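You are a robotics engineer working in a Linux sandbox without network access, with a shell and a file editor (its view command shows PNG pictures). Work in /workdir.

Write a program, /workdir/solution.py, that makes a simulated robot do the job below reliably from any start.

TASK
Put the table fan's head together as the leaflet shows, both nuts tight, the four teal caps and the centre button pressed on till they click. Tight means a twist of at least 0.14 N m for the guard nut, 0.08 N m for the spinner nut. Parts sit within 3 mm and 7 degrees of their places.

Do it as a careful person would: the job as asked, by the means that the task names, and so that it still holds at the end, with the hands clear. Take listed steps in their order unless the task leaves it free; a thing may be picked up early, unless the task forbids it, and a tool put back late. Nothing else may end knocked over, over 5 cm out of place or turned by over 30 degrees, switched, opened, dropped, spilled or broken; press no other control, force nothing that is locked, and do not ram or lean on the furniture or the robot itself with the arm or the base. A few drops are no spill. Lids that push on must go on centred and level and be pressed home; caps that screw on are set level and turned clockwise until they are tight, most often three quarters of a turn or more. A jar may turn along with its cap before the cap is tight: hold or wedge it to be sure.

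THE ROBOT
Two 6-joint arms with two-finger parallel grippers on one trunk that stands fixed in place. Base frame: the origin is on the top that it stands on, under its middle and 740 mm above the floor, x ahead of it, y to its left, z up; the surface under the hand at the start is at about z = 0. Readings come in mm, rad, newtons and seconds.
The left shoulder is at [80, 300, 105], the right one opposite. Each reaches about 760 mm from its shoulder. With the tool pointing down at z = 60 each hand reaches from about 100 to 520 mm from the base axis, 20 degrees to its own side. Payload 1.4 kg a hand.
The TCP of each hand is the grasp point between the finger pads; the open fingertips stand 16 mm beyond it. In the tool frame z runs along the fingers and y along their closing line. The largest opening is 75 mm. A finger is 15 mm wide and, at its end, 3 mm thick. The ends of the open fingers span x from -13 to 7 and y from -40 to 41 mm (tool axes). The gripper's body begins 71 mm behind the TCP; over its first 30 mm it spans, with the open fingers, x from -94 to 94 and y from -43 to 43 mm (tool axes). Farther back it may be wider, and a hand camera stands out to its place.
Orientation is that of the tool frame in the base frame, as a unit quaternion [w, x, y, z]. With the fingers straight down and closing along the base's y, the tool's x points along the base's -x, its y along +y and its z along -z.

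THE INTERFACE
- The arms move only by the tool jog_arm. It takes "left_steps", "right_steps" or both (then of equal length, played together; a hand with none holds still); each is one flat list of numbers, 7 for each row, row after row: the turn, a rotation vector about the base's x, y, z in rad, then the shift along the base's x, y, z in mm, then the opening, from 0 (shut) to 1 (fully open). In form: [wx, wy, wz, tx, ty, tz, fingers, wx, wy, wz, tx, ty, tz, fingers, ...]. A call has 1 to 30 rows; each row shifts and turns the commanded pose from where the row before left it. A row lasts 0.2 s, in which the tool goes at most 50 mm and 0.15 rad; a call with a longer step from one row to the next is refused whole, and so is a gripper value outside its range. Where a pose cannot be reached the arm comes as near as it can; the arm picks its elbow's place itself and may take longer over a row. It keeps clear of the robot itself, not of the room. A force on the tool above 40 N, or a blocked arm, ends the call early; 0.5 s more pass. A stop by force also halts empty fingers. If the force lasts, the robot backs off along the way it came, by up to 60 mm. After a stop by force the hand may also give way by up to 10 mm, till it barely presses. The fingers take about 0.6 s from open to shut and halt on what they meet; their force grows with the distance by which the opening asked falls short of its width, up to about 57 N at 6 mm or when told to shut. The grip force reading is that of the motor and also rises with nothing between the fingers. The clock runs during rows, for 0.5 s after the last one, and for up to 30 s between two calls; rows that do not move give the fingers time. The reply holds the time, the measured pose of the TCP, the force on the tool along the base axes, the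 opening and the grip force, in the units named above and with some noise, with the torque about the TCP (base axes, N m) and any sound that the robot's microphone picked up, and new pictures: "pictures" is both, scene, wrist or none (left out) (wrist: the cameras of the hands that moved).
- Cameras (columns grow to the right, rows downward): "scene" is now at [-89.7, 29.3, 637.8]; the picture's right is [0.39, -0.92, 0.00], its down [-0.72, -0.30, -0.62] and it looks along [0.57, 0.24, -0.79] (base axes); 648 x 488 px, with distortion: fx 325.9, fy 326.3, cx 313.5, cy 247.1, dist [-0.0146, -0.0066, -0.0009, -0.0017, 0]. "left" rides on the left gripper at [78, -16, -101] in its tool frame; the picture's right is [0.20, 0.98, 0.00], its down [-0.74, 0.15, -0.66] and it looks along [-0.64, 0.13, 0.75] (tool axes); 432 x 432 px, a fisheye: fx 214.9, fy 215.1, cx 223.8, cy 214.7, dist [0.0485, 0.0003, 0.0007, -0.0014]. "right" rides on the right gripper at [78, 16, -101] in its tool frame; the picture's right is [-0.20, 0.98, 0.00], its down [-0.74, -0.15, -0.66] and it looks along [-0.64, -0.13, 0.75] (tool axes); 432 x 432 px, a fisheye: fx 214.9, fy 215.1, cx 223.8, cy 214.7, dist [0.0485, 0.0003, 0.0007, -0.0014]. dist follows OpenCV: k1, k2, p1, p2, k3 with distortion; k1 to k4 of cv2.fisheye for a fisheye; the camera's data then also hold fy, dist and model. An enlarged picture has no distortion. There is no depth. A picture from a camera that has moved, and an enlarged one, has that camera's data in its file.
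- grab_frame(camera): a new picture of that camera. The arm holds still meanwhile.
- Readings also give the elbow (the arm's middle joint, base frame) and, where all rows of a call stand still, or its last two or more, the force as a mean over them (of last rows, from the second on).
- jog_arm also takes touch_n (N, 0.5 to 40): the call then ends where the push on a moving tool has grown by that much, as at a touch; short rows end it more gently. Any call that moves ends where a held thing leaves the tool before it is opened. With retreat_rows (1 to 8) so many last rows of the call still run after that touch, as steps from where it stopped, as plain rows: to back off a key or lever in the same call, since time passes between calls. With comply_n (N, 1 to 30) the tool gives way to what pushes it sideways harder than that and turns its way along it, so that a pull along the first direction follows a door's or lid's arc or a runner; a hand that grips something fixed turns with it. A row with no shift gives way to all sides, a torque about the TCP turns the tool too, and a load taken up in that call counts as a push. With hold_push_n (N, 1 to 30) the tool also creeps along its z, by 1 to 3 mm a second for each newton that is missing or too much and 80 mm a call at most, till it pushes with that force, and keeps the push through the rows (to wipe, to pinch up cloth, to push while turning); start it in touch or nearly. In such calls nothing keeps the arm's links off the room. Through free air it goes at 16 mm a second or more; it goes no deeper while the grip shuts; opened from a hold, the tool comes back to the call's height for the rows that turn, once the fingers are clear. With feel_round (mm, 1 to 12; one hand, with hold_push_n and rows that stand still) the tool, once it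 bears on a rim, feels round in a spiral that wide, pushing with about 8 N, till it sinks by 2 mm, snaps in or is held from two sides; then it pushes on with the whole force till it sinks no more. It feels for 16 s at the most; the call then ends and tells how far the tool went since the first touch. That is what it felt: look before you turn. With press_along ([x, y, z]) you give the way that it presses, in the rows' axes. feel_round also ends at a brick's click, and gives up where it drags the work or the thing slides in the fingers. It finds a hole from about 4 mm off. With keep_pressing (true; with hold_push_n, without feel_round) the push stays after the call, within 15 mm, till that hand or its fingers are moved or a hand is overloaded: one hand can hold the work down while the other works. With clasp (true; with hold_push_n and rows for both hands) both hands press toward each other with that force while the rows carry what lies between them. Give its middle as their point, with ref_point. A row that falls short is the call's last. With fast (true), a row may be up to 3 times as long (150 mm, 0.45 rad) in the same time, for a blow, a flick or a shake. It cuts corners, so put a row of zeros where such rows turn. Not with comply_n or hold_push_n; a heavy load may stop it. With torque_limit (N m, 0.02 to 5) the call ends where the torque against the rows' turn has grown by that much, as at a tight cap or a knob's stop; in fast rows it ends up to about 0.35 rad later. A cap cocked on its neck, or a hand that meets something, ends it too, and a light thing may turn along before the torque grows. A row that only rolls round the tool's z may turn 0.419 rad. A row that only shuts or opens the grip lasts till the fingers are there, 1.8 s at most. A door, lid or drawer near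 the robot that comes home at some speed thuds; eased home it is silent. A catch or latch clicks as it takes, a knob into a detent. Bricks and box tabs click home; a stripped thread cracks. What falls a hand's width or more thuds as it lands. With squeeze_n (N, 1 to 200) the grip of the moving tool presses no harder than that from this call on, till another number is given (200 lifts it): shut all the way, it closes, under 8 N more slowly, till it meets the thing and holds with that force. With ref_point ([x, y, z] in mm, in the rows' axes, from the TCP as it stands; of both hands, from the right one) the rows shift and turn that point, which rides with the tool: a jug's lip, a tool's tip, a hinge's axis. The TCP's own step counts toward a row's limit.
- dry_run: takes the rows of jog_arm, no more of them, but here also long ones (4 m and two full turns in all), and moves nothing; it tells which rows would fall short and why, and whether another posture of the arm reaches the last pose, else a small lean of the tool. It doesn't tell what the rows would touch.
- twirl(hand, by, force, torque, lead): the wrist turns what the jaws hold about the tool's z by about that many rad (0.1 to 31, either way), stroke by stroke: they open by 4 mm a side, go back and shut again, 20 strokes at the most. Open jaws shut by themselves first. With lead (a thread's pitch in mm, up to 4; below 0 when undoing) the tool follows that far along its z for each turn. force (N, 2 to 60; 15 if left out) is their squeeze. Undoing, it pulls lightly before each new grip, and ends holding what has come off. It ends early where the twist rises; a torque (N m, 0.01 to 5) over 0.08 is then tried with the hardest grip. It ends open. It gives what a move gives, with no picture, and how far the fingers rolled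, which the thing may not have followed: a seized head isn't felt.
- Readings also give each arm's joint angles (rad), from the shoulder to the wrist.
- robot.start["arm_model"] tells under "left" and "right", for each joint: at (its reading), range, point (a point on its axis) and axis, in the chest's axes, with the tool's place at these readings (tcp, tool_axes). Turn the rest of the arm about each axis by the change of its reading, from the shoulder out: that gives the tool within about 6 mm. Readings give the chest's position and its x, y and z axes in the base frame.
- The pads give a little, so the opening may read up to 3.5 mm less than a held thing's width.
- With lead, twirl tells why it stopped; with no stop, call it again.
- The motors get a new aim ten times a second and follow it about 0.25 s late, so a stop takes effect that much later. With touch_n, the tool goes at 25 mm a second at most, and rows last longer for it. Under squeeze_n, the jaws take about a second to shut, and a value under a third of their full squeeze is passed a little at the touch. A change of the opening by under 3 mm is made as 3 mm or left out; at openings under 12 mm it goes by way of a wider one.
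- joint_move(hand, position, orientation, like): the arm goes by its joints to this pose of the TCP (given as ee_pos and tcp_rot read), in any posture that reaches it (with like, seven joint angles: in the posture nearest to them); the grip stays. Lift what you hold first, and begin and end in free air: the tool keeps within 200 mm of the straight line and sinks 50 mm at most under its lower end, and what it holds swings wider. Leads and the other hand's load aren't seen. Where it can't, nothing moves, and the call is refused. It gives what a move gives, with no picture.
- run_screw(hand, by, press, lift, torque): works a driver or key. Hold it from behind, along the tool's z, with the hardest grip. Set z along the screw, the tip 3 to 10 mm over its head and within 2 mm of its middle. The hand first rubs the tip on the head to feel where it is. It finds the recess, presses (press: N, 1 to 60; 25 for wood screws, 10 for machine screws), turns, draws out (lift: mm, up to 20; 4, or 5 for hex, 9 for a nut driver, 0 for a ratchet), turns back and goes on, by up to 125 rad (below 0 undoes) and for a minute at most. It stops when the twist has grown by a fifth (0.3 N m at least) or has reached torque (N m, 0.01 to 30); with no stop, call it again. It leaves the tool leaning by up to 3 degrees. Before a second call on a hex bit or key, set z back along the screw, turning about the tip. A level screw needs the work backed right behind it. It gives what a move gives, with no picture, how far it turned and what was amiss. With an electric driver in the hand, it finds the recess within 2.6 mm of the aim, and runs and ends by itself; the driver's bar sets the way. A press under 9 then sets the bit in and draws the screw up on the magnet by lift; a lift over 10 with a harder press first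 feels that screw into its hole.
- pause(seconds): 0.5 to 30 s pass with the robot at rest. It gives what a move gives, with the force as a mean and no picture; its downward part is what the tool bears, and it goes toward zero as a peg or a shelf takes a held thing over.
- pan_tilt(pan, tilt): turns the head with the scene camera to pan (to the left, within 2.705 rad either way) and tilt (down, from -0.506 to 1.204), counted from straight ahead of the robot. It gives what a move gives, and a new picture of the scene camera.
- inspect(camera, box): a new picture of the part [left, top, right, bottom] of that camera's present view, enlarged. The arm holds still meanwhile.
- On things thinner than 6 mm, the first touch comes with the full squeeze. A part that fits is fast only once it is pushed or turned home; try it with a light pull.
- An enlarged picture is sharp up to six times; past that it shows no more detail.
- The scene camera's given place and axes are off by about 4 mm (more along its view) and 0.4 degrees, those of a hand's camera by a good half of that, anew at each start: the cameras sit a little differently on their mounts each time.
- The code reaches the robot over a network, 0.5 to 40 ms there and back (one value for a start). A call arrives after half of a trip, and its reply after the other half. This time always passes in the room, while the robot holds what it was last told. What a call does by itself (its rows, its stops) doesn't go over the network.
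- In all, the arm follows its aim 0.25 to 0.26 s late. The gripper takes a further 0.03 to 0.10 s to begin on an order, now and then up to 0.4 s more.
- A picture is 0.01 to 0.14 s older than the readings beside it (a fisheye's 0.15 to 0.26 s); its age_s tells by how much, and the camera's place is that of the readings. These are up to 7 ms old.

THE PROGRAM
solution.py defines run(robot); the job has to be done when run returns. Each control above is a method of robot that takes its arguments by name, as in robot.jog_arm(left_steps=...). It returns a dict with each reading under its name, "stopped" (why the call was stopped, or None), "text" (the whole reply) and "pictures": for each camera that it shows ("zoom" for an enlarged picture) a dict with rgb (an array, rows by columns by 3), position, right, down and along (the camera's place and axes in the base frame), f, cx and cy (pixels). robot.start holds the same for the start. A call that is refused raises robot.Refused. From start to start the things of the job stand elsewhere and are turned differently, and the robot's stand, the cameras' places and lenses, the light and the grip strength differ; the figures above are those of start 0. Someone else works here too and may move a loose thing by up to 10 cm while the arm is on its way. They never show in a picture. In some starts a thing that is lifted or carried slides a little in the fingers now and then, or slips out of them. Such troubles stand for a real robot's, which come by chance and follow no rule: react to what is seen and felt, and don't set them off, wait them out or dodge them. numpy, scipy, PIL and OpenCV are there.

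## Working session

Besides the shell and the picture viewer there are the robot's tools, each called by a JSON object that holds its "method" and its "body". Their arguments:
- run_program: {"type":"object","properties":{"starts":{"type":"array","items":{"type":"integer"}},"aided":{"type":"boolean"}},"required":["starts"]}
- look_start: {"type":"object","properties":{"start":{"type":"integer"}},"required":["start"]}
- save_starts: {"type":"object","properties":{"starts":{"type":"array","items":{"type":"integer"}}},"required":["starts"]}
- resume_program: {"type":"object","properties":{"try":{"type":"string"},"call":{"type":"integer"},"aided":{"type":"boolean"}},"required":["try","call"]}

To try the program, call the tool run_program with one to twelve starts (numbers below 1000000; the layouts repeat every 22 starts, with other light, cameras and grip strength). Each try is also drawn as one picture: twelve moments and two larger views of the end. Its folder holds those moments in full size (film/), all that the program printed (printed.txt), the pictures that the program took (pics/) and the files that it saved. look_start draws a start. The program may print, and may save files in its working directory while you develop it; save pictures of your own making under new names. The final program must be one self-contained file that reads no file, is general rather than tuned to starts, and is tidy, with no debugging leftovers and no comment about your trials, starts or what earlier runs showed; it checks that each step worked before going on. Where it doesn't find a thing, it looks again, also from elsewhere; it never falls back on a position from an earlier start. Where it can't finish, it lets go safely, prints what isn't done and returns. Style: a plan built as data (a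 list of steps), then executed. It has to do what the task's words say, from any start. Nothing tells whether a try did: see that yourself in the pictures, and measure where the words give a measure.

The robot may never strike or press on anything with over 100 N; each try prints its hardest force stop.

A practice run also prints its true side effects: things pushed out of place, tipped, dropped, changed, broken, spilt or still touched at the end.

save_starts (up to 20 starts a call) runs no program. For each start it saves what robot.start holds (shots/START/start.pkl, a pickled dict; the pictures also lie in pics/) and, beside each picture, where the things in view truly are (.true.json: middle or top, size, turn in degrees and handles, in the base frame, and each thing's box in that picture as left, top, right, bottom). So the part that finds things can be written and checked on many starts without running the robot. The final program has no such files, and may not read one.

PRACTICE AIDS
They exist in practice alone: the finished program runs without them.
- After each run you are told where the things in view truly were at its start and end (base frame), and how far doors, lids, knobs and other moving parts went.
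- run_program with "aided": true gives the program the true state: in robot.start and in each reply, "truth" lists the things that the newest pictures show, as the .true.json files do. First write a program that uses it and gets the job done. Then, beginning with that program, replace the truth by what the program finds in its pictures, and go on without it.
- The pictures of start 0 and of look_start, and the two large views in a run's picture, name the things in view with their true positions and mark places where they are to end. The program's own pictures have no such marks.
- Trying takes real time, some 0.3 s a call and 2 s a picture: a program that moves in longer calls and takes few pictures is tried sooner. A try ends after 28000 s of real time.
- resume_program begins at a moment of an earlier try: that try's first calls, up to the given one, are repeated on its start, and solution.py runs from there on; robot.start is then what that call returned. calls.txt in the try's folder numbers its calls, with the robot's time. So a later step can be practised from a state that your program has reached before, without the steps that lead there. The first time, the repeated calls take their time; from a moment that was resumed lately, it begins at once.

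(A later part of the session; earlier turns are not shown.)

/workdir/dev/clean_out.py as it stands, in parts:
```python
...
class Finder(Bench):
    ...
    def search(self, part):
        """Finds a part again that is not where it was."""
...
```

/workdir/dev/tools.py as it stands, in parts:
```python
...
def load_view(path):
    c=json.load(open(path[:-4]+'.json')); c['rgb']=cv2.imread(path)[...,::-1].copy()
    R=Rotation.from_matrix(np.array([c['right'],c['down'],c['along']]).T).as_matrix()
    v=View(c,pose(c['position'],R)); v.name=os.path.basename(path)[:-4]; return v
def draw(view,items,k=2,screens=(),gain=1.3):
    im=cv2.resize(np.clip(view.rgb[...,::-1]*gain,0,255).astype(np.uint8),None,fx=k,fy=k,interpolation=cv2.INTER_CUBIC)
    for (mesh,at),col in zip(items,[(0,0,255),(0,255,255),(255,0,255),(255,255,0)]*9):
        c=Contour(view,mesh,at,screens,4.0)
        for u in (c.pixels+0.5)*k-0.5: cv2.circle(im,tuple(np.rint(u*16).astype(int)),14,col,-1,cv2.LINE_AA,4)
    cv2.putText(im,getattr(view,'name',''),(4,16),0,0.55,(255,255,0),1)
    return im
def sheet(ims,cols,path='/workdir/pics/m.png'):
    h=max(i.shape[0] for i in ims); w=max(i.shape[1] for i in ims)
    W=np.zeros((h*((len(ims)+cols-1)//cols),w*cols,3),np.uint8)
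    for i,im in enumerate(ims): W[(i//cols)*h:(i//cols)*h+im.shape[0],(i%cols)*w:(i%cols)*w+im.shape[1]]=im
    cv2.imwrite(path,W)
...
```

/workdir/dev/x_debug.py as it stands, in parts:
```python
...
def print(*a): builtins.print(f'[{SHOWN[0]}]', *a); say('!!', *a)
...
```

View /workdir/runs/078_start268/film.png

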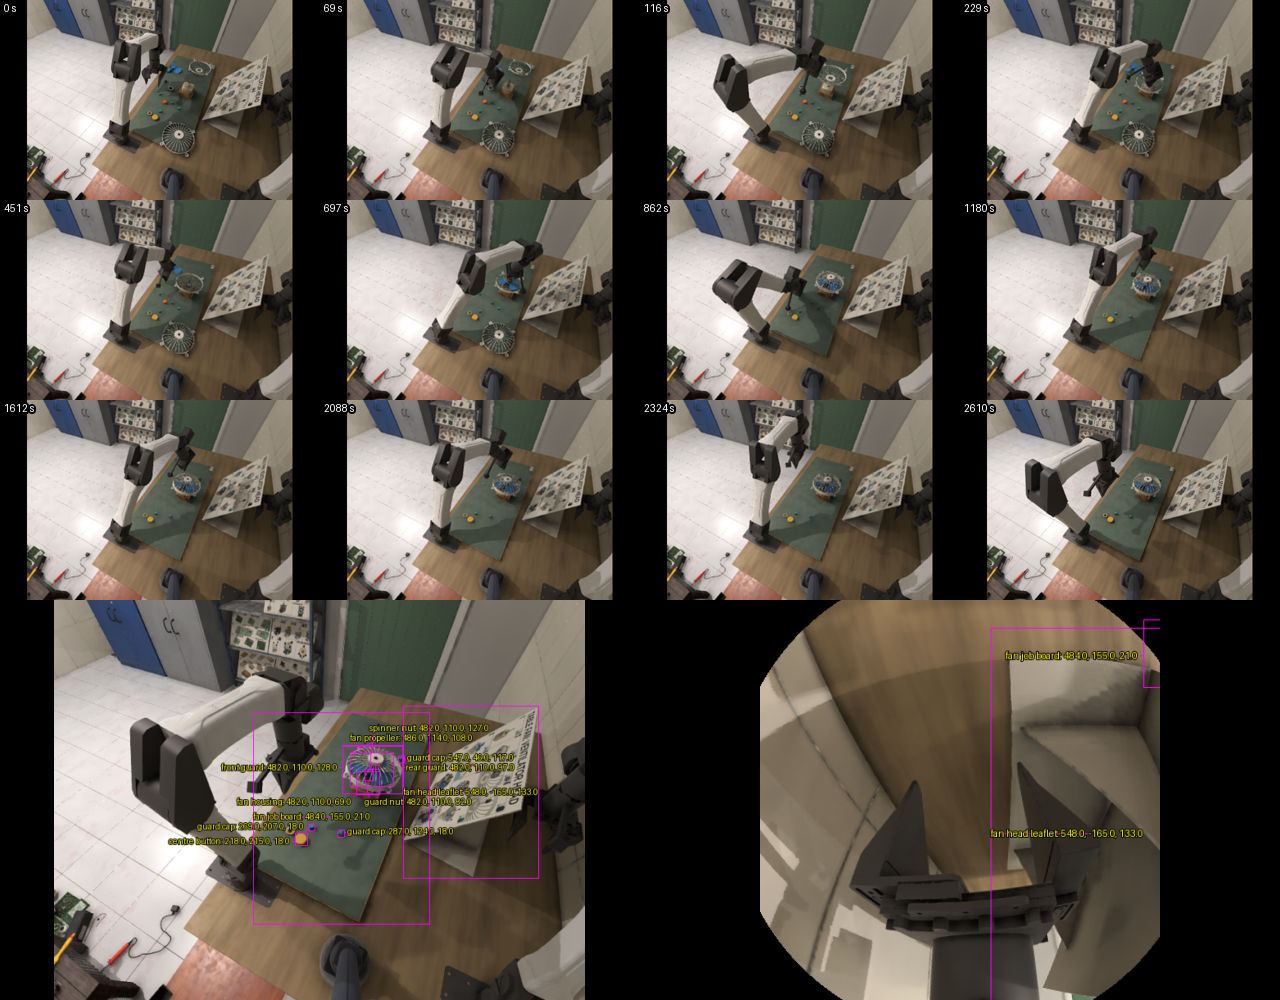

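```bash
cd /workdir/dev; cat > z8.py <<'E'
exec(open('/workdir/dev/tools.py').read())
run=sys.argv[1]; a,b=int(sys.argv[2]),int(sys.argv[3])
num=lambda f:int(os.path.basename(f).split('_')[0])
fs=sorted(glob.glob(f'/workdir/runs/{run}/pics/*.png'),key=num)[3:]
calls=[l.split() for l in open(f'/workdir/runs/{run}/calls.txt')]
pc=[c for c in calls if c[3] in('inspect','grab_frame')]
assert len(pc)==len(fs),(len(pc),len(fs))
sel=[(f,c) for f,c in zip(fs,pc) if a<=int(c[0])<=b]
step=int(sys.argv[4]) if len(sys.argv)>4 else 1
ims=[]
for f,c in sel[::step][:24]:
    v=load_view(f); v.name=f'call {c[0]} t{c[1]}'; ims.append(draw(v,[],260/max(v.size)))
sheet(ims,6)
print(len(sel))
E
awk '$4=="inspect"||$4=="grab_frame"{printf "%s:%s ", $1,$2}' ../runs/078_start268/calls.txt | cut -c1500-4200
```

```text
80.0 565:880.1 571:889.1 572:889.2 578:898.4 579:898.5 585:908.0 586:908.2 589:913.4 590:913.5 602:934.0 610:946.4 620:959.9 628:970.5 635:978.1 643:988.9 653:1001.8 660:1012.6 663:1014.8 671:1029.1 696:1077.3 701:1081.9 702:1082.0 708:1087.0 711:1091.0 720:1103.3 725:1109.6 726:1109.7 729:1116.8 730:1116.9 736:1127.2 737:1127.3 740:1133.6 741:1133.7 753:1158.5 761:1169.5 771:1181.4 774:1184.6 777:1186.8 783:1194.6 786:1196.8 794:1208.5 804:1220.5 812:1231.3 826:1246.7 827:1246.8 835:1273.1 849:1295.8 850:1295.9 856:1306.2 858:1309.2 865:1319.6 875:1341.6 880:1348.4 882:1351.3 886:1357.2 892:1364.1 893:1364.2 898:1374.8 899:1374.8 901:1380.0 902:1380.1 905:1386.4 906:1386.5 918:1410.7 921:1414.7 924:1416.8 927:1419.6 930:1421.8 938:1432.0 947:1442.5 955:1453.8 960:1458.6 968:1469.1 980:1480.8 981:1481.0 985:1484.2 986:1484.3 993:1504.4 1011:1533.5 1012:1533.6 1018:1539.5 1020:1542.2 1026:1550.4 1031:1555.2 1032:1555.3 1035:1560.8 1036:1560.9 1041:1569.7 1042:1569.8 1056:1595.5 1060:1602.0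 1063:1604.2 1071:1615.0 1076:1619.8 1079:1622.0 1082:1624.3 1090:1633.5 1095:1638.1 1098:1640.9 1107:1648.5 1108:1648.7 1109:1649.4 1115:1669.6 1136:1703.0 1137:1703.1 1141:1706.5 1142:1706.6 1148:1725.4 1170:1762.3 1171:1762.5 1177:1779.7 1195:1808.3 1196:1808.5 1204:1828.3 1222:1856.8 1223:1856.9 1228:1861.3 1230:1864.2 1234:1869.9 1242:1881.6 1247:1887.8 1249:1890.3 1255:1899.0 1260:1904.7 1261:1904.8 1267:1916.1 1268:1916.2 1272:1924.8 1273:1924.9 1276:1931.1 1277:1931.2 1289:1955.5 1297:1966.1 1306:1978.6 1310:1984.1 1313:1986.3 1315:1988.0 1318:1990.3 1320:1991.8 1323:1994.0 1325:1995.8 1334:2003.4 1335:2003.5 1344:2030.2 1360:2057.1 1361:2057.2 1366:2063.5 1368:2066.2 1373:2073.8 1379:2079.2 1380:2079.3 1386:2090.7 1387:2090.8 1389:2095.3 1390:2095.4 1394:2102.4 1395:2102.5 1399:2110.2 1400:2110.2 1404:2118.2 1405:2118.3 1411:2128.7 1412:2128.8 1417:2137.6 1418:2137.7 1431:2161.8 1439:2173.2 1442:2175.5 1444:2177.1 1447:2179.3 1455:2189.5 1460:2194.1 1461:2194.3 1464:2196.5 1466:2198.0 1475:2206.1 1476:2206.2 1477:2207.2 1484:2230.7 1500:2256.6 1501:2256.8 1502:2257.6 1509:2279.5 1525:2305.8 1526:2306.0 1527:2306.8 1531:2310.1 1532:2310.2 1538:2329.8 1553:2354.0 1554:2354.2 1555:2354.9 1559:2358.1 1560:2358.3 1566:2378.3 1584:2406.4 1585:2406.5 1589:2410.0 1590:2410.1 1596:2430.8 1613:2458.2 1614:2458.3 1615:2459.0 1619:2462.4 1620:2462.5 1621:2463.1 1627:2481.7 1645:2510.6 1646:2510.7 1650:2513.8 1651:2514.0 1657:2533.8 1674:2561.4 1675:2561.5 1681:2580.1 1697:2605.9 1698:2606.1 1702:2610.4 
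```

```bash
cd /workdir/dev; python z8.py 078_start268 585 771; awk '$1>=590 && $1<=700{printf "%s:%s:%s ", $1,$2,substr($4,1,3)}' ../runs/078_start268/calls.txt
```

```text
31
590:913.5:ins 591:916.7:jog 592:918.2:jog 593:921.5:jog 594:923.4:jog 595:925.4:jog 596:927.3:jog 597:929.0:jog 598:931.2:jog 599:932.2:jog 600:933.1:jog 601:934.0:jog 602:934.0:ins 603:936.1:jog 604:938.0:jog 605:939.9:jog 606:941.9:jog 607:943.6:jog 608:944.9:jog 609:946.4:jog 610:946.4:ins 611:948.5:jog 612:950.0:jog 613:951.5:jog 614:952.9:jog 615:954.4:jog 616:955.9:jog 617:957.8:jog 618:959.0:jog 619:959.9:jog 620:959.9:ins 621:962.1:jog 622:963.6:jog 623:965.2:jog 624:966.5:jog 625:967.8:jog 626:969.1:jog 627:970.5:jog 628:970.5:ins 629:972.1:jog 630:973.6:jog 631:975.0:jog 632:976.1:jog 633:977.2:jog 634:978.1:jog 635:978.1:ins 636:980.2:jog 637:982.1:jog 638:983.6:jog 639:985.0:jog 640:986.3:jog 641:987.6:jog 642:988.9:jog 643:988.9:ins 644:990.8:jog 645:992.3:jog 646:993.8:jog 647:995.4:jog 648:996.7:jog 649:998.2:jog 650:999.5:jog 651:1000.8:jog 652:1001.8:jog 653:1001.8:ins 654:1003.8:jog 655:1005.7:jog 656:1007.7:jog 657:1009.6:jog 658:1011.5:jog 659:1012.6:jog 660:1012.6:ins 661:1013.9:jog 662:1014.8:jog 663:1014.8:ins 664:1017.1:jog 665:1019.3:jog 666:1021.4:jog 667:1023.4:jog 668:1025.3:jog 669:1027.2:jog 670:1029.1:jog 671:1029.1:ins 672:1031.2:jog 673:1033.2:jog 674:1035.1:jog 675:1037.0:jog 676:1038.7:jog 677:1040.7:jog 678:1042.6:jog 679:1043.7:jog 680:1047.0:jog 681:1049.1:jog 682:1050.1:jog 683:1051.3:jog 684:1052.7:jog 685:1053.6:jog 686:1054.6:jog 687:1055.7:jog 688:1056.8:jog 689:1057.9:jog 690:1059.3:jog 691:1064.4:dry 692:1065.9:dry 693:1072.4:jog 694:1076.3:jog 695:1077.3:pau 696:1077.3:ins 697:1079.0:jog 698:1079.2:dry 699:1080.9:jog 700:1081.9:pau 
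```

View /workdir/pics/m.png

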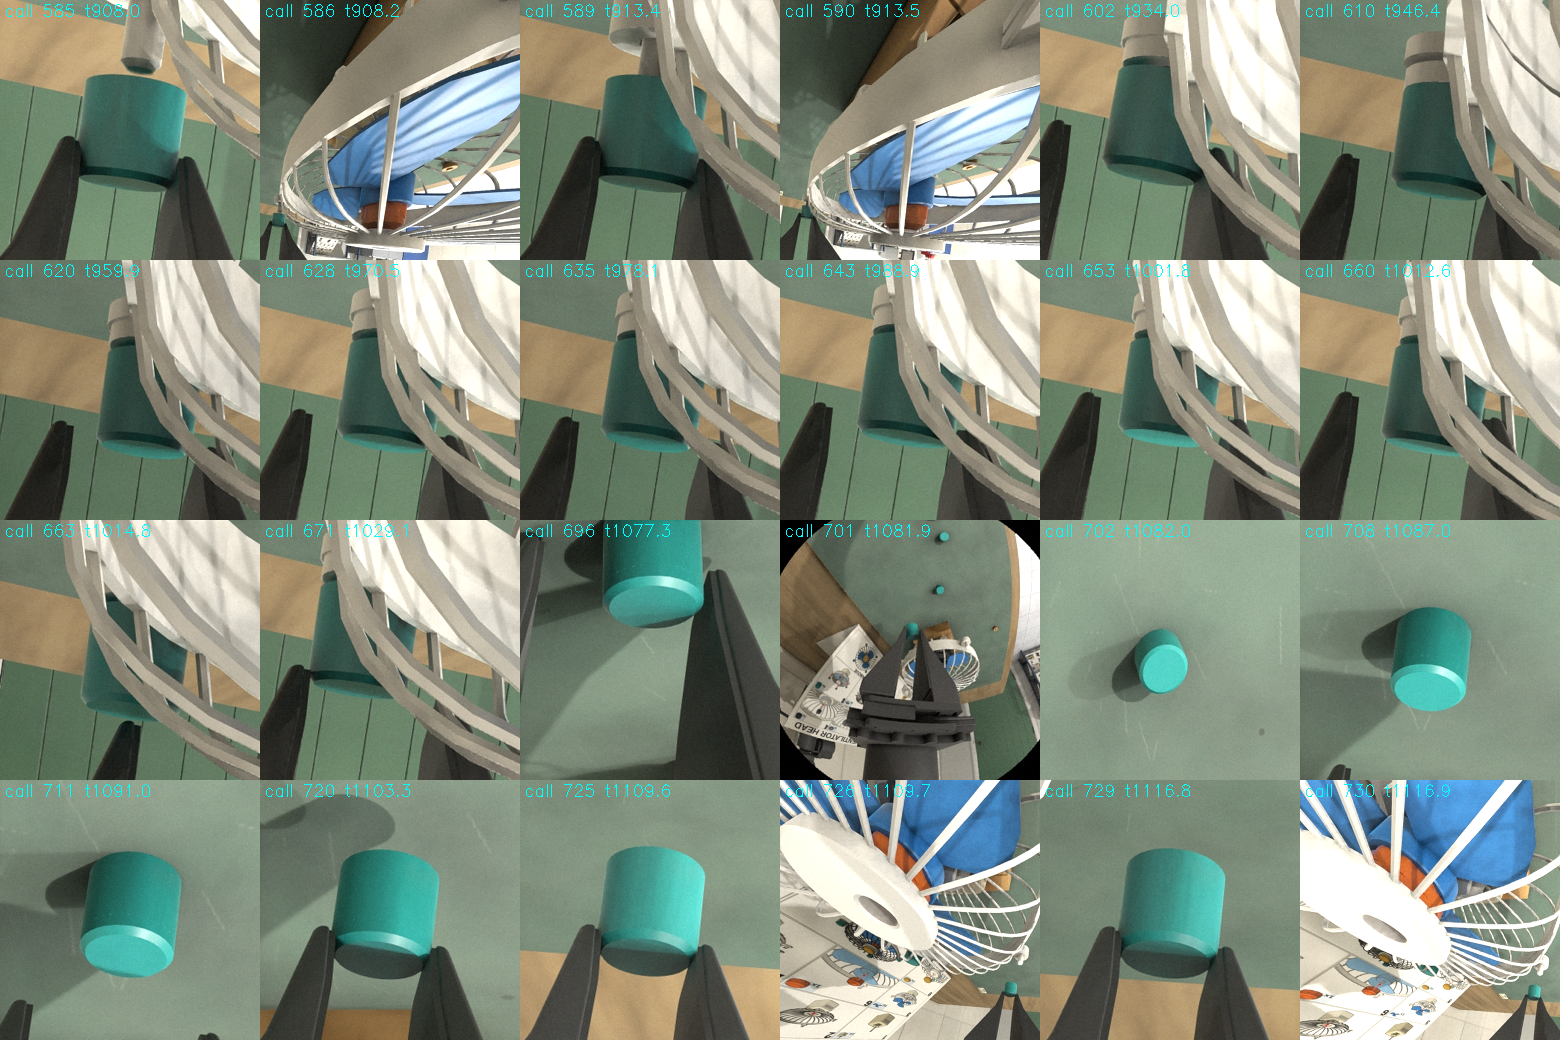

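```bash
cd /workdir/runs; python - <<'E'
import glob,re,collections
for d in sorted(glob.glob('06[4-9]*')+glob.glob('072*')):
    try: L=open(d+'/log.txt').read().split('\n')
    except: continue
    cur=None; out=collections.OrderedDict()
    for l in L:
        m=re.search(r'== press (cap \d|the centre)',l)
        if m: cur=m[1]; out.setdefault(cur,'')
        if cur is None: continue
        m=re.search(r'bring \[(\S+) (\S+)\]',l)
        if m: out[cur]+=f'({float(m[1]):.0f},{float(m[2]):.0f})'
        m=re.search(r' push (\S+) .* F \[\S+ \S+ (\S+)\]',l)
        if m: last=(m[1],m[2]); out[cur]=re.sub(r'p[\d./-]+$','',out[cur])+f'p{float(m[1]):.0f}/{float(m[2]):.0f}'
        if ' anew [' in l: out[cur]+=' A'
        if ' loose ' in l: out[cur]+=' L'
        if 'blocked' in l and '>>' in l: out[cur]+=' B'
    print(d[:3],d[9:],' | '.join(out.values()))
E
```

```text
064 112 (10,49)p11/11 B | (-31,37)p13/13 | (-79,33)p15/14 | (-49,33)p13/14 | (-24,32)p9/10
064 113 (10,49)p15/15 | (-30,37)p13/13 | (-34,33)p13/14 | (-42,33)p11/13 | (-24,33)p21/21
064 115 (11,46)p15/15 B Ap13/13 | (-22,33)p13/14 | (-79,33)(-87,33)p15/14 | (-42,33)p11/12 | (-24,30)p9/9
064 119 (10,47)p13/12 | (-23,33)p13/13 | (-87,33)p13/13 | (-49,37)p13/14 | (-24,33)p9/8
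064 121 (10,46)p15/15 B L L L | (-22,32)p13/13 | (-12,33)p15/15 | (-42,33)p13/15 | (-24,33)p9/9
064 122 (10,47)p13/13 B L | (-22,32)p13/12 | (-87,33)p15/14 | (-42,33)p15/15 | (-24,33)p11/11
064 123 (10,47)p13/13 | (-23,33)p15/14 | (-88,33)p15/15 | (-42,46)p11/12 | (-24,30)p9/10
064 125 (10,49)p13/15 B Ap13/13 | (-22,33)p15/14 | (-80,33)p11/12 | (-43,33)p13/14 | (-24,30)p11/11
064 126 (11,47)p13/15 B Ap13/13 | (-29,37)p13/14 | (-71,33)p13/13 | (-42,32)p11/12 | (-23,32)p21/21 Ap11/12
064 42 
064 64 (-86,33)p13/12 | (11,47)p15/15 B Ap13/13 | (-41,33)p13/14 | (-21,33)p13/14 | (-23,33)p9/10
064 86 (11,50)p13/13 B L | (-14,33)p13/12 | (-34,33)p13/13 | (-41,36)p13/14 | (-23,33)p11/12
065 64 
066 86 
067 110 (17,49)p13/14 L | (-23,33)p15/15 | (-80,33)p17/18 Ap11/11 | (-43,33)p13/14 | (-25,32)p11/10
067 111 (10,46)p15/16 | (-30,49)p11/12 B | (-87,33)p13/12 | (-42,33)p13/13 | (-24,33)p11/11
067 114 (15,49)p13/14 | (-25,33)p13/15 | (22,33)p13/13 | (-45,33)p11/13 | (-27,34)p9/11
067 116 (11,49)p15/16 L | (-22,37)p15/15 | (12,33)p13/15 | (-41,33)(-41,33)p15/15 | (-23,32)p11/10
067 117 (10,48)p13/14 B Ap13/13 | (-23,33)p13/12 | (-20,33)p13/14 | (-43,33)p15/16 | (-24,33)p9/9
067 118 (10,48)p13/13 B Ap13/14 | (-31,37)p13/13 | (-28,33)p13/14 | (-43,32)p13/14 | (-25,32)p9/10
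067 120 (11,49)p15/15 | (-22,33)p13/14 | (-79,32)p15/15 | (-41,33)p11/12 | (-23,33)p9/10
067 124 (4,46)p9/11 B Ap9/9 B Ap9/9 B A Ap11/10 B | (-29,37)p13/13 | (-33,33)p15/15 | (-41,37)p13/14 | (-23,33)p9/9
067 127 (10,49)p15/17 L | (-23,33)(-23,33)p15/14 | (-80,33)p13/14 | (-43,33)p11/13 | (-25,33)p13/12
067 129 (18,48)p13/12 | (-22,32)p13/13 | (-87,29)p13/13 | (-42,33)(-42,33)p13/14 | (-24,33)p9/10
067 130 (-22,33)p13/14 | (-41,33)p11/11 | (19,49)p13/13 | (-79,33)p13/13 | (-23,33)p9/9
067 152 (-22,33)p13/13 | (-41,33)p13/14 | (11,49)p13/13 B L | (-79,33)p13/14 | (-23,33)p9/10
069 124 (12,49)p12/11 B L
072 226 (3,49)p13/14 Bp15/16 Bp17/19 Ap11/13 Bp13/15 Bp15/17 Bp17/19 Ap11/11 Bp13/13 Bp15/17 | (-22,37)p13/13 | (-11,33)p13/13 | (-42,33)p13/14 | (-23,31)p9/10
072 232 (10,48)p13/15 Bp15/17 Bp17/19 Ap13/13 | (-22,34)p13/13 | (-20,32)p15/15 | (-42,33)p11/14 | (-24,33)p9/9
072 233 (10,47)p13/13 | (-22,33)p13/13 | (-80,33)p13/13 | (-43,47)p13/14 | (-24,37)p9/10
072 234 (12,49)p13/13 L | (-29,36) B
072 235 (10,49)p13/16 Bp15/17 Bp17/19 Ap15/16 Bp17/19 Ap11/13 | (-22,33)p13/13 | (-80,33)p13/13 | (-42,33)p13/15 | (-24,30)p11/11
072 236 (11,48)p15/16 | (-29,36)p13/14 L | (-11,33)p13/14 | (-41,33)p15/16 | (-23,31)p9/9
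072 237 (10,49)p13/13 Bp15/15 | (-15,33)p13/13 | (-80,33)p13/12 | (-43,33)p13/14 | (-25,33)p9/9
072 238 (10,48)(10,49)p15/16 Bp17/18 Ap11/12 | (-23,33)p13/13 | (-81,33)p11/13 | (-44,33)p11/13 | (-25,33)p9/9
072 239 (18,48)p15/16 L | (-22,32)p13/14 | (-87,30)p13/13 | (-42,33)p13/14 | (-24,33)p9/9
072 240 (-22,33)p13/13 | (-41,33)p11/12 | (11,49)p13/13 Bp15/15 Bp17/18 Ap11/11 Bp13/14 Bp15/16 Bp17/18 | (-19,37)p15/15 | (-23,32)p11/11
072 241 (10,48)p13/14 | (-23,33)p15/15 | (-35,33)p13/14 | (-43,44)p13/14 | (-25,33)p11/10
072 248 (3,49)p11/14 Bp13/16 Bp15/17 Bp17/19 Ap11/11 Bp13/14 | (-22,37)p15/14 | (-79,32)p15/15 | (-42,33)p13/16 | (-23,31)p11/11
```

```bash
cd /workdir/dev; python - <<'E'
exec(open('/workdir/dev/tools.py').read())
run='078_start268'
num=lambda f:int(os.path.basename(f).split('_')[0])
fs=sorted(glob.glob(f'/workdir/runs/{run}/pics/*.png'),key=num)[3:]
calls=[l.split() for l in open(f'/workdir/runs/{run}/calls.txt')]
pc=[c for c in calls if c[3] in('inspect','grab_frame')]
ims=[]
for f,c in zip(fs,pc):
    if 585<=int(c[0])<=696:
        v=load_view(f); print(c[0],v.eye,v.camera[:3,2])
        if int(c[0]) in (589,602,610,620,663,671): v.name=c[0]; ims.append(draw(v,[],430/max(v.size)))
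sheet(ims,3)
E
ls ../runs/078_start268/film; grep -n "anew\|snap_on\|higher" old055/j_fit.py | head; ls old*/; grep -rn "def press\|def poke\|def tap" old*/j_fit.py ../runs/0[23]0*/solution.py | head
```

```text
585 [435.6 -13.6 161.9] [0.96 0.28 0.08]
586 [435.7 -13.4 161.8] [0.96 0.28 0.08]
589 [434.4 -13.8 155.2] [0.96 0.27 0.08]
590 [434.4 -13.8 155.2] [0.96 0.27 0.08]
602 [435.4 -14.3 151.8] [0.96 0.26 0.06]
610 [434.  -12.7 155.3] [0.96 0.26 0.06]
620 [432.4  -8.6 156.5] [0.96 0.26 0.06]
628 [434.4  -8.1 154.8] [0.96 0.26 0.06]
635 [432.6  -4.8 158. ] [0.97 0.25 0.05]
643 [434.9  -6.5 153.3] [0.96 0.26 0.06]
653 [429.8  -4.8 154.1] [0.97 0.25 0.05]
660 [434.3  -4.7 150.9] [0.96 0.26 0.06]
663 [438.9   5.8 154.8] [0.96 0.28 0.08]
671 [436.   -5.5 151.7] [0.96 0.26 0.07]
696 [231.1 154.6  85.7] [ 0.83 -0.47 -0.31]
00_0s.png
01_69s.png
02_116s.png
03_229s.png
04_451s.png
05_697s.png
06_862s.png
07_1180s.png
08_1612s.png
09_2088s.png
10_2324s.png
11_2610s.png
240:    def grip_anew(self, part, height):
248:                say(' anew', f'{fit.quality:.2f}', carry(inverse(part.at), hand.tip))
252:            state(self, f' anew {carry(inverse(part.at), hand.tip)}')
257:    def snap_on(self, part, seat, most, higher_grips):
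258:        """Sets the part on and pushes it till it clicks; where a finger may bear on the guard first, it is gripped higher."""
263:        for height in higher_grips:
265:                self.grip_anew(part, height)
278:        self.snap_on(seat.part, seat, most, (11.3, 12.0, 12.5))
old032/:
a_geom.py
b_mesh.py
c_view.py
d_parts.py
e_arm.py
f_hand.py
g_room.py
g_spot.py
h_bench.py
h_find.py
i_grip.py
j_fit.py
n_plan.py

old038/:
a_geom.py
b_mesh.py
c_view.py
d_parts.py
e_arm.py
f_hand.py
g_room.py
g_spot.py
h_bench.py
h_find.py
i_grip.py
j_fit.py
n_plan.py

old046/:
a_geom.py
b_mesh.py
c_view.py
d_parts.py
e_arm.py
f_hand.py
g_room.py
g_spot.py
h_bench.py
h_find.py
i_grip.py
j_fit.py
n_plan.py

old047/:
a_geom.py
b_mesh.py
c_view.py
d_parts.py
e_arm.py
f_hand.py
g_room.py
g_spot.py
h_bench.py
h_find.py
i_grip.py
j_fit.py
n_plan.py

old048/:
a_geom.py
b_mesh.py
c_view.py
d_parts.py
e_arm.py
f_hand.py
g_room.py
g_spot.py
h_bench.py
h_find.py
i_grip.py
j_fit.py
n_plan.py

old051/:
a_geom.py
b_mesh.py
c_view.py
d_parts.py
e_arm.py
f_hand.py
g_room.py
g_spot.py
h_bench.py
h_find.py
i_grip.py
j_fit.py
n_plan.py

old055/:
a_geom.py
b_mesh.py
c_view.py
d_parts.py
e_arm.py
f_hand.py
g_room.py
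g_spot.py
h_bench.py
h_find.py
i_grip.py
j_fit.py
n_plan.py

old064/:
a_geom.py
b_mesh.py
c_view.py
d_parts.py
e_arm.py
f_hand.py
g_room.py
g_spot.py
h_bench.py
h_find.py
i_grip.py
j_fit.py
n_plan.py

old067/:
a_geom.py
b_mesh.py
c_view.py
d_parts.py
e_arm.py
f_hand.py
g_room.py
g_spot.py
h_bench.py
h_find.py
i_grip.py
j_fit.py
n_plan.py

old068/:
a_geom.py
b_mesh.py
c_view.py
clean.py
clean_out.py
d_parts.py
e_arm.py
f_hand.py
g_room.py
g_spot.py
h_bench.py
h_find.py
i_grip.py
j_fit.py
n_plan.py

old075/:
a_geom.py
b_mesh.py
c_view.py
clean_out.py
d_parts.py
e_arm.py
f_hand.py
g_room.py
g_spot.py
h_bench.py
h_find.py
i_grip.py
j_fit.py
n_plan.py
x_debug.py

old078/:
a_geom.py
b_mesh.py
c_view.py
clean_out.py
d_parts.py
e_arm.py
f_hand.py
g_room.py
g_spot.py
h_bench.py
h_find.py
i_grip.py
j_fit.py
n_plan.py
x_debug.py
old032/j_fit.py:210:    def press_top(self, part, seat, most):
old038/j_fit.py:229:    def press_top(self, part, seat, most):
old046/j_fit.py:259:    def press_top(self, part, seat, most):
```

View /workdir/pics/m.png

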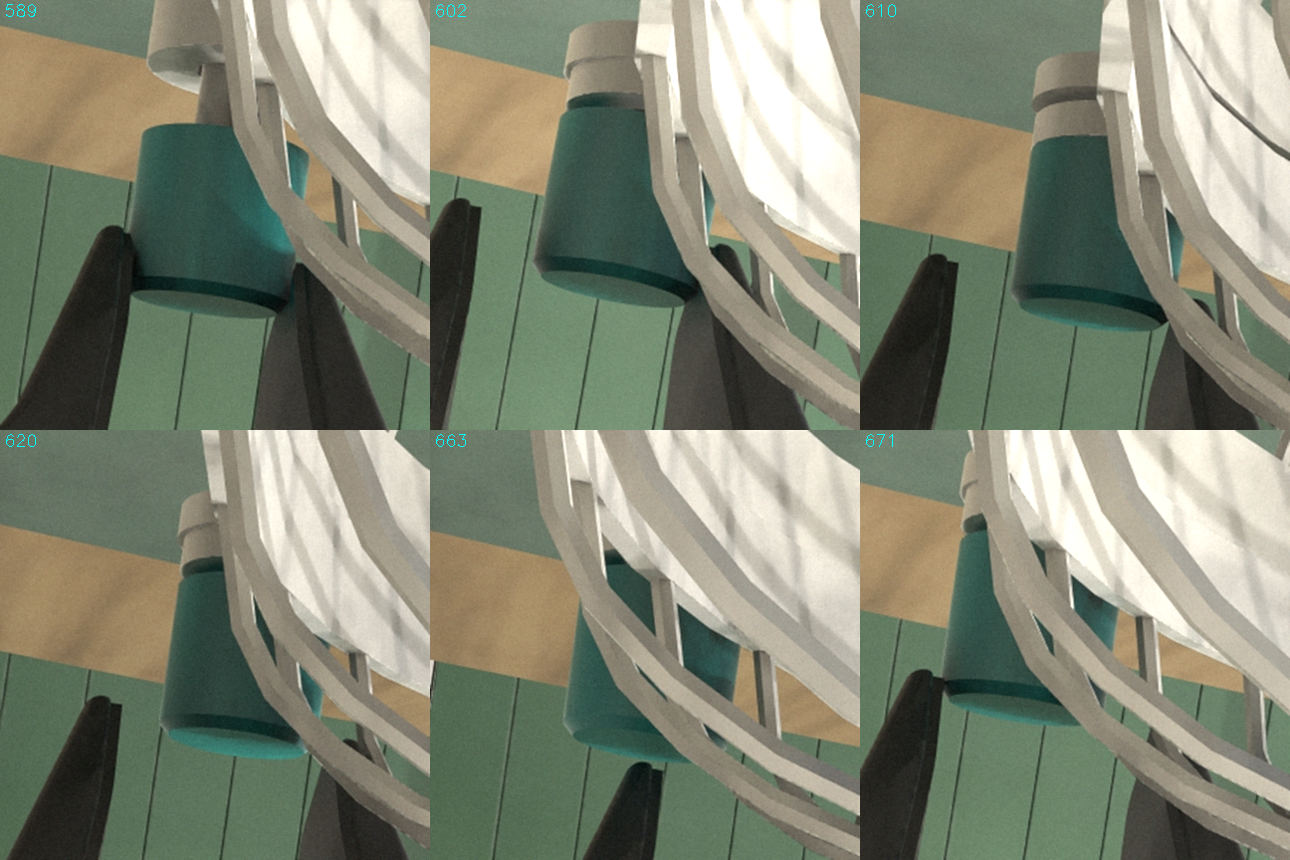

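```bash
cd /workdir; cmp solution.py dev/old078/clean_out.py && echo same; wc -l solution.py; ls dev; sed -n 1,420p dev/j_fit.py
```

```text
same
2274 solution.py
a_geom.py
b_mesh.py
base.py
c_view.py
cal1.py
cal2.py
cal3.py
clean.py
clean_out.py
d_parts.py
dv.py
e1.py
e2.py
e3.py
e4.py
e_arm.py
ed.py
f1.py
f2.py
f3.py
f4.py
f5.py
f6.py
f7.py
f8.py
f9.py
f_hand.py
full.py
g_room.py
g_spot.py
h_bench.py
h_find.py
i_grip.py
j_fit.py
kin.py
last.sh
lay.py
mk.sh
mont.py
n_plan.py
old032
old038
old046
old047
old048
old051
old055
old064
old067
old068
old075
old078
p1.py
p2.py
reach.py
reach2.py
scn.py
t1.py
t10.py
t11.py
t12.py
t2.py
t3.py
t4.py
t5.py
t6.py
t7.py
t8.py
t9.py
tidy1.py
tools.py
u1.py
u10.py
u2.py
u3.py
u4.py
u5.py
u6.py
u7.py
u8.py
u9.py
v1.py
v2.py
v3.py
v4.py
v5.py
v6.py
v7.py
v8.py
v9.py
w1.py
w10.py
w11.py
w12.py
w2.py
w3.py
w4.py
w5.py
w6.py
w7.py
w8.py
w9.py
x1.py
x2.py
x3.py
x4.py
x5.py
x6.py
x7.py
x8.py
x9.py
x_debug.py
y1.py
y2.py
z1.py
z2.py
z3.py
z4.py
z5.py
z6.py
z7.py
z8.py


# ---------------------------------------------------------------- fitting parts

HOST = np.array([1.5, 1.5, 1.5, 0.01, 0.01, 0.02])
ALL_ROUND = np.vstack([np.eye(3), -np.eye(3), [(x, y, z) for x in (-0.7, 0.7) for y in (-0.7, 0.7) for z in (-0.7, 0.7)]])
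STROKE, PITCH = 56 * DEG, 1.0


def is_astray(seat, there, most):
    """Whether a part with this pose in the seat's frame lies over most mm beside it, or is turned off it."""
    return math.hypot(*there[:2, 3]) > most or seat.keyed and abs(wrap(yaw_of(there), 90 * DEG)) > 4.5 * DEG


class Fitter(Handler):
    """Sets parts on their seats, screws them tight and presses them home."""

    def seen_seat(self, seat, close):
        """The seat's pose as it shows from here, in a picture of its host and in the close one."""
        host, mesh, screens = seat.host, seat.host.kind.mesh, self.screens(seat.host)
        fit, view = self.sight(host, 3, HOST)
        for far in (1, 2):
            if view is not None and (far == 1 or fit.quality < 0.4):
                starts = [shifted(host.at, 2.5 * far * way) for way in ALL_ROUND]
                fits = [refine([view], mesh, at, host.at, far * HOST, screens, (8, 6, 4, 3, 2)) for at in starts]
                fit = max(fit, *fits, key=lambda found: found.quality)
        if fit.quality < 0.33:
            say(' host lost', f'{fit.quality:.2f}')
            return seat.at
        fit = refine([view, close or view], mesh, fit.at, host.at, HOST, screens, (14, 8, 5, 3, 2))
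        say(' host', f'{fit.quality:.2f}', gap(fit.at, host.at) * K6)
        host.local = host.local @ upright((0, 0, 0), 0.5 * yaw_of(inverse(host.at) @ fit.at))
        return fit.at @ seat.local

    def shown_on(self, seat):
        """Where the held part shows in the seat's frame."""
        return inverse(self.seen_seat(seat, self.check_hold())) @ self.held.at

    def line_up(self, seat, angle, gate, within):
        """Brings the held part, turned by the angle, by sight to just over a gate; gives its pose on the seat."""
        for tries_left in range(4, -1, -1):
            home = self.seen_seat(seat, self.check_hold()) @ upright((0, 0, 0), angle)
            if not seat.keyed:
                home = home @ upright((0, 0, 0), yaw_of(inverse(home) @ self.held.at))
            miss = gap(self.held.at, home @ pose(gate * UP))
            say(' miss', miss * K6)
            off, height = math.hypot(*miss[:2]), miss[2]
            if math.hypot(*miss[3:5]) > 6 * DEG:
                raise Trouble(f"the {self.held.kind.name} has slid in the fingers")
            in_line = off < within * (1.8 - tries_left / 5) and 0 < height < 4.5 and np.linalg.norm(miss[3:]) < 1.5 * DEG
            if in_line or not tries_left:
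                return home
            height = 5.0 if off > within + 1.5 or height < 0.5 else min(max(height - 1.5, 2.2), 3.0)
            self.hand.settle(home @ pose((gate + height) * UP) @ inverse(self.in_hand), 0.7 * within, 1.5, 5)

    def feel(self, seat, home, depth):
        """Slides the held part to and fro across its place on the seat, till it sinks by about the depth."""
        hand, drift, top = self.hand, np.zeros(3), self.hand.at[2, 3]
        level = (inverse(home) @ hand.at @ self.in_hand)[2, 3]
        for count in range(10):
            aside = (2.2 + 0.2 * count) * heading(2.7 * count)
            part = shifted(home @ upright((level - 0.5) * UP, seat.keyed * 2.5 * DEG * math.sin(1.9 * count)), drift + aside)
            hand.follow([part @ inverse(self.in_hand)], 1.0, [0.7 * seat.push], after=0)
            off = (hand.at @ self.in_hand - home)[:3, 3]
            say('  feel', off, 'aside', aside[:2], 'drift', drift[:2], f'yaw {yaw_of(inverse(home) @ hand.at @ self.in_hand) / DEG:.1f}', hand.force)
            if hand.at[2, 3] < top - 0.7 * depth:
                break
            drift[:2] -= 0.3 * off[:2]

    def let_down(self, seat, home, gate, floor):
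        """Lets the held part down through a gate as far as the floor; tells whether it then shows below the gate."""
        hand, depth = self.hand, min(3.5, gate - floor)

        def tool(height):
            return home @ pose(height * UP) @ inverse(self.in_hand)

        hand.sink(tool(gate - depth), seat.push)
        for tries_left in range(3, -1, -1):
            there = self.shown_on(seat)
            state(self, f' over {there[:3, 3]} yaw {wrap(yaw_of(there), 90 * DEG) / DEG:.1f}')
            home = self.held.at @ inverse(there) @ upright((0, 0, 0), seat.fitting(yaw_of(there)))
            if is_astray(seat, there, 5.0) or there[2, 3] >= gate - depth / 2 and not tries_left:
                hand.ease()
                hand.settle(tool(gate + 6), 2.0, 1.5)
                return False
            if there[2, 3] < gate - depth / 2:
                break
            self.feel(seat, home, depth)
        if there[2, 3] > floor + 4:
            hand.glide(tool(floor + 3), 4.0)
        if there[2, 3] > floor + 1 and floor == seat.rest:
            hand.sink(tool(floor), seat.push)
        return True

    def set_on(self, part, seat):
        """Takes the part and lets it down on its seat; it stays in the fingers."""
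        if self.held is part and (seat.failures in (2, 4) or not self.set_ways(part, self.in_hand, seat)):
            self.move_aside(part, seat)
        seat.failures += 1
        if self.held is not part:
            self.take(part, seat)
        angle = self.bring(seat)
        for (gate, within), floor in zip(seat.gates, [below + 3 for below, _ in seat.gates[1:]] + [seat.rest]):
            if not any(self.let_down(seat, self.line_up(seat, angle, gate, within), gate, floor) for _ in range(2)):
                raise Trouble(f"the {part.kind.name} does not go on")

    def seen_on(self, part, seat):
        """Where the part, with the fingers off it, shows in its seat's frame; None if it does not show."""
        kind = part.kind
        fit, view = self.sight(part, 4, HELD, [part.at] if kind.radius > 30 else turned(part.at, kind, 3))
        if fit.quality < 0.8 * LOOKS[kind].trusted:
            say(' on', kind.name, 'lost', f'{fit.quality:.2f}')
            return None
        there = inverse(self.seen_seat(seat, view)) @ fit.at
        say(' on', kind.name, f'{fit.quality:.2f}', there[:3, 3], f'tilt {tilt_of(there) / DEG:.1f} yaw {yaw_of(there) / DEG:.1f}')
        return there

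    def confirm(self, part, seat):
        """Checks by sight that the part, just let go of, sits on its seat."""
        for _ in range(3):
            there = self.seen_on(part, seat)
            if there is not None and not is_astray(seat, there, 2.5) and there[2, 3] < 1.8 and tilt_of(there) < 4 * DEG:
                break
            self.rise(12)
        else:
            if there is not None:
                part.at = seat.at @ there
                raise Trouble(f"the {part.kind.name} does not sit right")
            there = inverse(seat.at) @ part.at
        seat.receive(part, 0.0, yaw_of(there))

    def slip_on(self, part, seat):
        """Puts on a part that lies on its seat by its weight."""
        self.set_on(part, seat)
        self.hand.ease()
        self.release()
        self.confirm(part, seat)

    def close_cage(self, front, seat):
        """Puts the front guard on; from then on both guards are one thing to the camera."""
        self.slip_on(front, seat)
        self.parts.remove(front)
        seat.host.kind = CAGE

    def arc(self, tool_at, end):
        """The tool's poses, given by their azimuth, from here to the end azimuth or as far as the arm gets."""
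        poses, joints, start = [], self.hand.joints, stance_of(self.hand.at)[0]
        for azimuth in np.linspace(start, end, 1 + math.ceil(abs(end - start) / 0.135 + 1e-6))[1:]:
            joints = self.arm.solve(tool_at(azimuth), joints, 0.03)
            if joints is not None:
                poses.append(tool_at(azimuth))
            elif poses:
                break
            else:
                joints = self.hand.joints
        return poses

    def start_thread(self, nut, seat):
        """Sets the nut on its thread, turns it, and checks that it then holds against a light pull."""
        hand, bearing = self.hand, self.arm.bearing(seat.at[:3, 3])
        if self.held is not nut or math.dist((hand.at @ self.in_hand)[:3, 3], carry(seat.at, seat.rest * UP)) > 4:
            self.set_on(nut, seat)
        first, axis = hand.at, nut.place

        def tool_at(azimuth):
            return upright(axis, azimuth - stance_of(first)[0]) @ pose(-axis) @ first

        poses = [first] + self.arc(tool_at, bearing - STROKE)
        hand.follow(poses, 12.0, [3.0] * len(poses))
        hand.rest()
        state(self, ' started')
        hand.ease()
        low = hand.at
        hand.follow([low], 10.0, [-1.3], after=2)
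        hand.rest()
        state(self, ' pulled')
        caught = hand.at[2, 3] - low[2, 3] < 3
        if not caught and self.shown_on(seat)[2, 3] > seat.rest + 2:
            hand.glide(shifted(low, 12 * UP), 4.0)
            raise Trouble(f"the {nut.kind.name} does not catch its thread")
        hand.follow([low])
        self.release()
        seat.receive(nut, seat.rest)

    def screw(self, nut, seat, twist):
        """Runs the nut down its thread, stroke by stroke, and tightens it with the twist (N m)."""
        hand, bearing, grip = self.hand, self.arm.bearing(nut.place), GRIPS[nut.kind]
        height, stiff, hand.opening = (inverse(seat.at) @ nut.at)[2, 3], False, grip.opening

        def tool_at(azimuth):
            return gripping(seat.at[:3, 3] + (height + 3.5) * UP - 2.5 * heading(azimuth), azimuth, grip.lean)

        azimuth = np.clip(stance_of(hand.at)[0], bearing - 40 * DEG, bearing + 40 * DEG)
        self.travel(shifted(tool_at(azimuth), 16 * UP))
        hand.settle(tool_at(azimuth), 1.5, 2.0)
        for stroke in range(50):
            hand.opening = grip.opening
            hand.follow(self.arc(tool_at, bearing + (0.5 if stiff else 1) * STROKE), 30.0, before=1)
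            if stiff or stroke % 4 == 0:
                hand.rest()
                hand.trim(0.5)
                there = self.seen_on(nut, seat)
                height = height if there is None else max(there[2, 3], 0.0)
            if stiff and height < 1.3:
                if self.tighten(tool_at, twist):
                    hand.set_fingers(grip.opening)
                    self.rise(22)
                    seat.receive(nut)
                    return
                stiff = False
            else:
                hand.opening = 0.0
                poses = self.arc(tool_at, bearing - STROKE)
                hand.follow(poses, 30.0, before=1, after=2, squeeze_n=14, torque_limit=0.6 * twist)
                state(self, f' stroke {stroke}')
                stiff, height = bool(hand.stopped), max(0.0, height - PITCH * STROKE / math.pi)
            seat.receive(nut, height)
        raise Trouble(f"the {nut.kind.name} does not get tight")

    def tighten(self, tool_at, twist):
        """Turns on in small steps till the twist is felt, as the mean of three of them; tells whether it was."""
        hand, felt, azimuth = self.hand, [0.0, 0.0], stance_of(self.hand.at)[0]
        hand.settle(tool_at(azimuth), 1.0, 1.2)
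        hand.set_fingers(0, squeeze_n=45)
        width = hand.width
        for step in range(1, 16):
            hand.follow([tool_at(azimuth - step * 4 * DEG)], 10.0, [0.7], after=2)
            felt.append(hand.moment[2])
            say('  twist', step * 4, f'{(azimuth - stance_of(hand.at)[0]) / DEG:.1f}', hand.moment, hand.width, hand.tip)
            if np.mean(felt[-3:]) > twist or hand.width < width - 1.5:
                break
        hand.ease()
        return np.mean(felt[-3:]) > twist

    def push_home(self, most):
        """Pushes the held part straight down, harder and harder up to most (N), till it clicks; tells whether it did."""
        hand, start, depth = self.hand, self.hand.at, 0.0
        for push in np.arange(7, most, 2.0):
            depth = max(depth, start[2, 3] - hand.at[2, 3])
            if not hand.has_clicked():
                with contextlib.suppress(Trouble):
                    hand.follow([shifted(start, -(depth + 0.5) * UP)], 6.0, [push], after=3)
                state(self, f' push {push}')
        hand.follow([start], 10.0)
        hand.ease()
        return hand.has_clicked()

    def grip_anew(self, part, height):
        """Opens the fingers a little round a part on its seat, and takes it again at that height, or else lower."""
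        hand, stance = self.hand, stance_of(self.hand.at)
        for lower in range(5):
            hand.set_fingers(GRIPS[part.kind].width + 3.5)
            for _ in range(2):
                fit, _ = self.sight(part, 4, HELD)
                part.at = fit.at if fit.quality > 0.3 else part.at
                say(' anew', f'{fit.quality:.2f}', carry(inverse(part.at), hand.tip))
                hand.settle(gripping(carry(part.at, (height - lower) * UP), *stance), 0.8, 0.5)
            hand.set_fingers(0, squeeze_n=40)
            self.in_hand = inverse(hand.at) @ part.at
            state(self, f' anew {carry(inverse(part.at), hand.tip)}')
            if self.has_hold():
                return
        raise Trouble(f"the {part.kind.name} is not between the fingers")

    def snap_on(self, part, seat, most, higher_grips):
        """Sets the part on and pushes it till it clicks; where a finger bears on the guard first, it is gripped higher."""
        self.hand.sounds.clear()
        self.set_on(part, seat)
        part.at = self.hand.at @ self.in_hand
        clicked = self.push_home(most)
        for height in higher_grips:
            if not clicked:
                self.grip_anew(part, height)
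                clicked = self.push_home(most)
        if not clicked:
            self.hand.glide(shifted(self.hand.at, seat.rise * UP), 3.0)
            raise Trouble(f"the {part.kind.name} does not click")
        low = self.hand.at
        self.release()
        seat.receive(part)
        self.work_loose(low)

    def work_loose(self, low):
        """Where a fingertip stays down, wedged between a cap and a wire, turns the hand to and fro under a light pull."""
        hand, tip = self.hand, carry(low, TIP)
        outward = math.atan2(*(tip - self.housing.place)[1::-1])
        along_rim = math.copysign(DEG, math.sin(2 * (stance_of(low)[0] - outward)))
        for angle, pull in ((4, 22), (8, 22), (-2, 26), (10, 26), (-4, 30), (12, 30)):
            if hand.tip[2] < tip[2] + 7:
                joints = self.raised(upright(tip, angle * along_rim) @ pose(-tip) @ low, hand.joints, tip[2] + pull)
                hand.drive([] if joints is None else [joints], 10.0)
                state(self, f' loose {angle} {joints is not None}')

    def snap_cap_on(self, seat, most):
        """Presses on that one of the loose caps which is the handiest for the pin."""
        if seat.part is None:
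            caps = [cap for cap in self.all_of(CAP) if cap.host is None]
            seat.part = best_first(((self.ways_to_take(cap, seat) or [(-99, None)])[0][0], cap) for cap in caps)[0][1]
        self.snap_on(seat.part, seat, most, (11.3, 12.0, 12.5))

    def recover(self):
        """Brings things into a known state after a step has gone wrong."""
        hand, part = self.hand, self.held
        hand.rest()
        hand.ease()
        if part is not None and not self.has_hold():
            part.at, self.held = pose(np.r_[(hand.at @ self.in_hand)[:2, 3], BOARD]), None
            part.fallen = True
            hand.set_fingers(GRIPS[part.kind].opening)
            self.rise(30)
            self.search(part)
        elif part is None:
            hand.set_fingers(hand.width + 10)
            self.rise(22)
        elif tilt_of(self.came_from) > OVERTURNED:
            self.lay_down_fallen(self.came_from @ inverse(self.in_hand))

    def withdraw(self):
        """Puts down what is still held and takes the hand clear of the fan."""
        if self.has_hold():
            self.move_aside(self.held)
        next(self.charts(LOOKOUTS[-1:] + LOOKOUTS), None)
```

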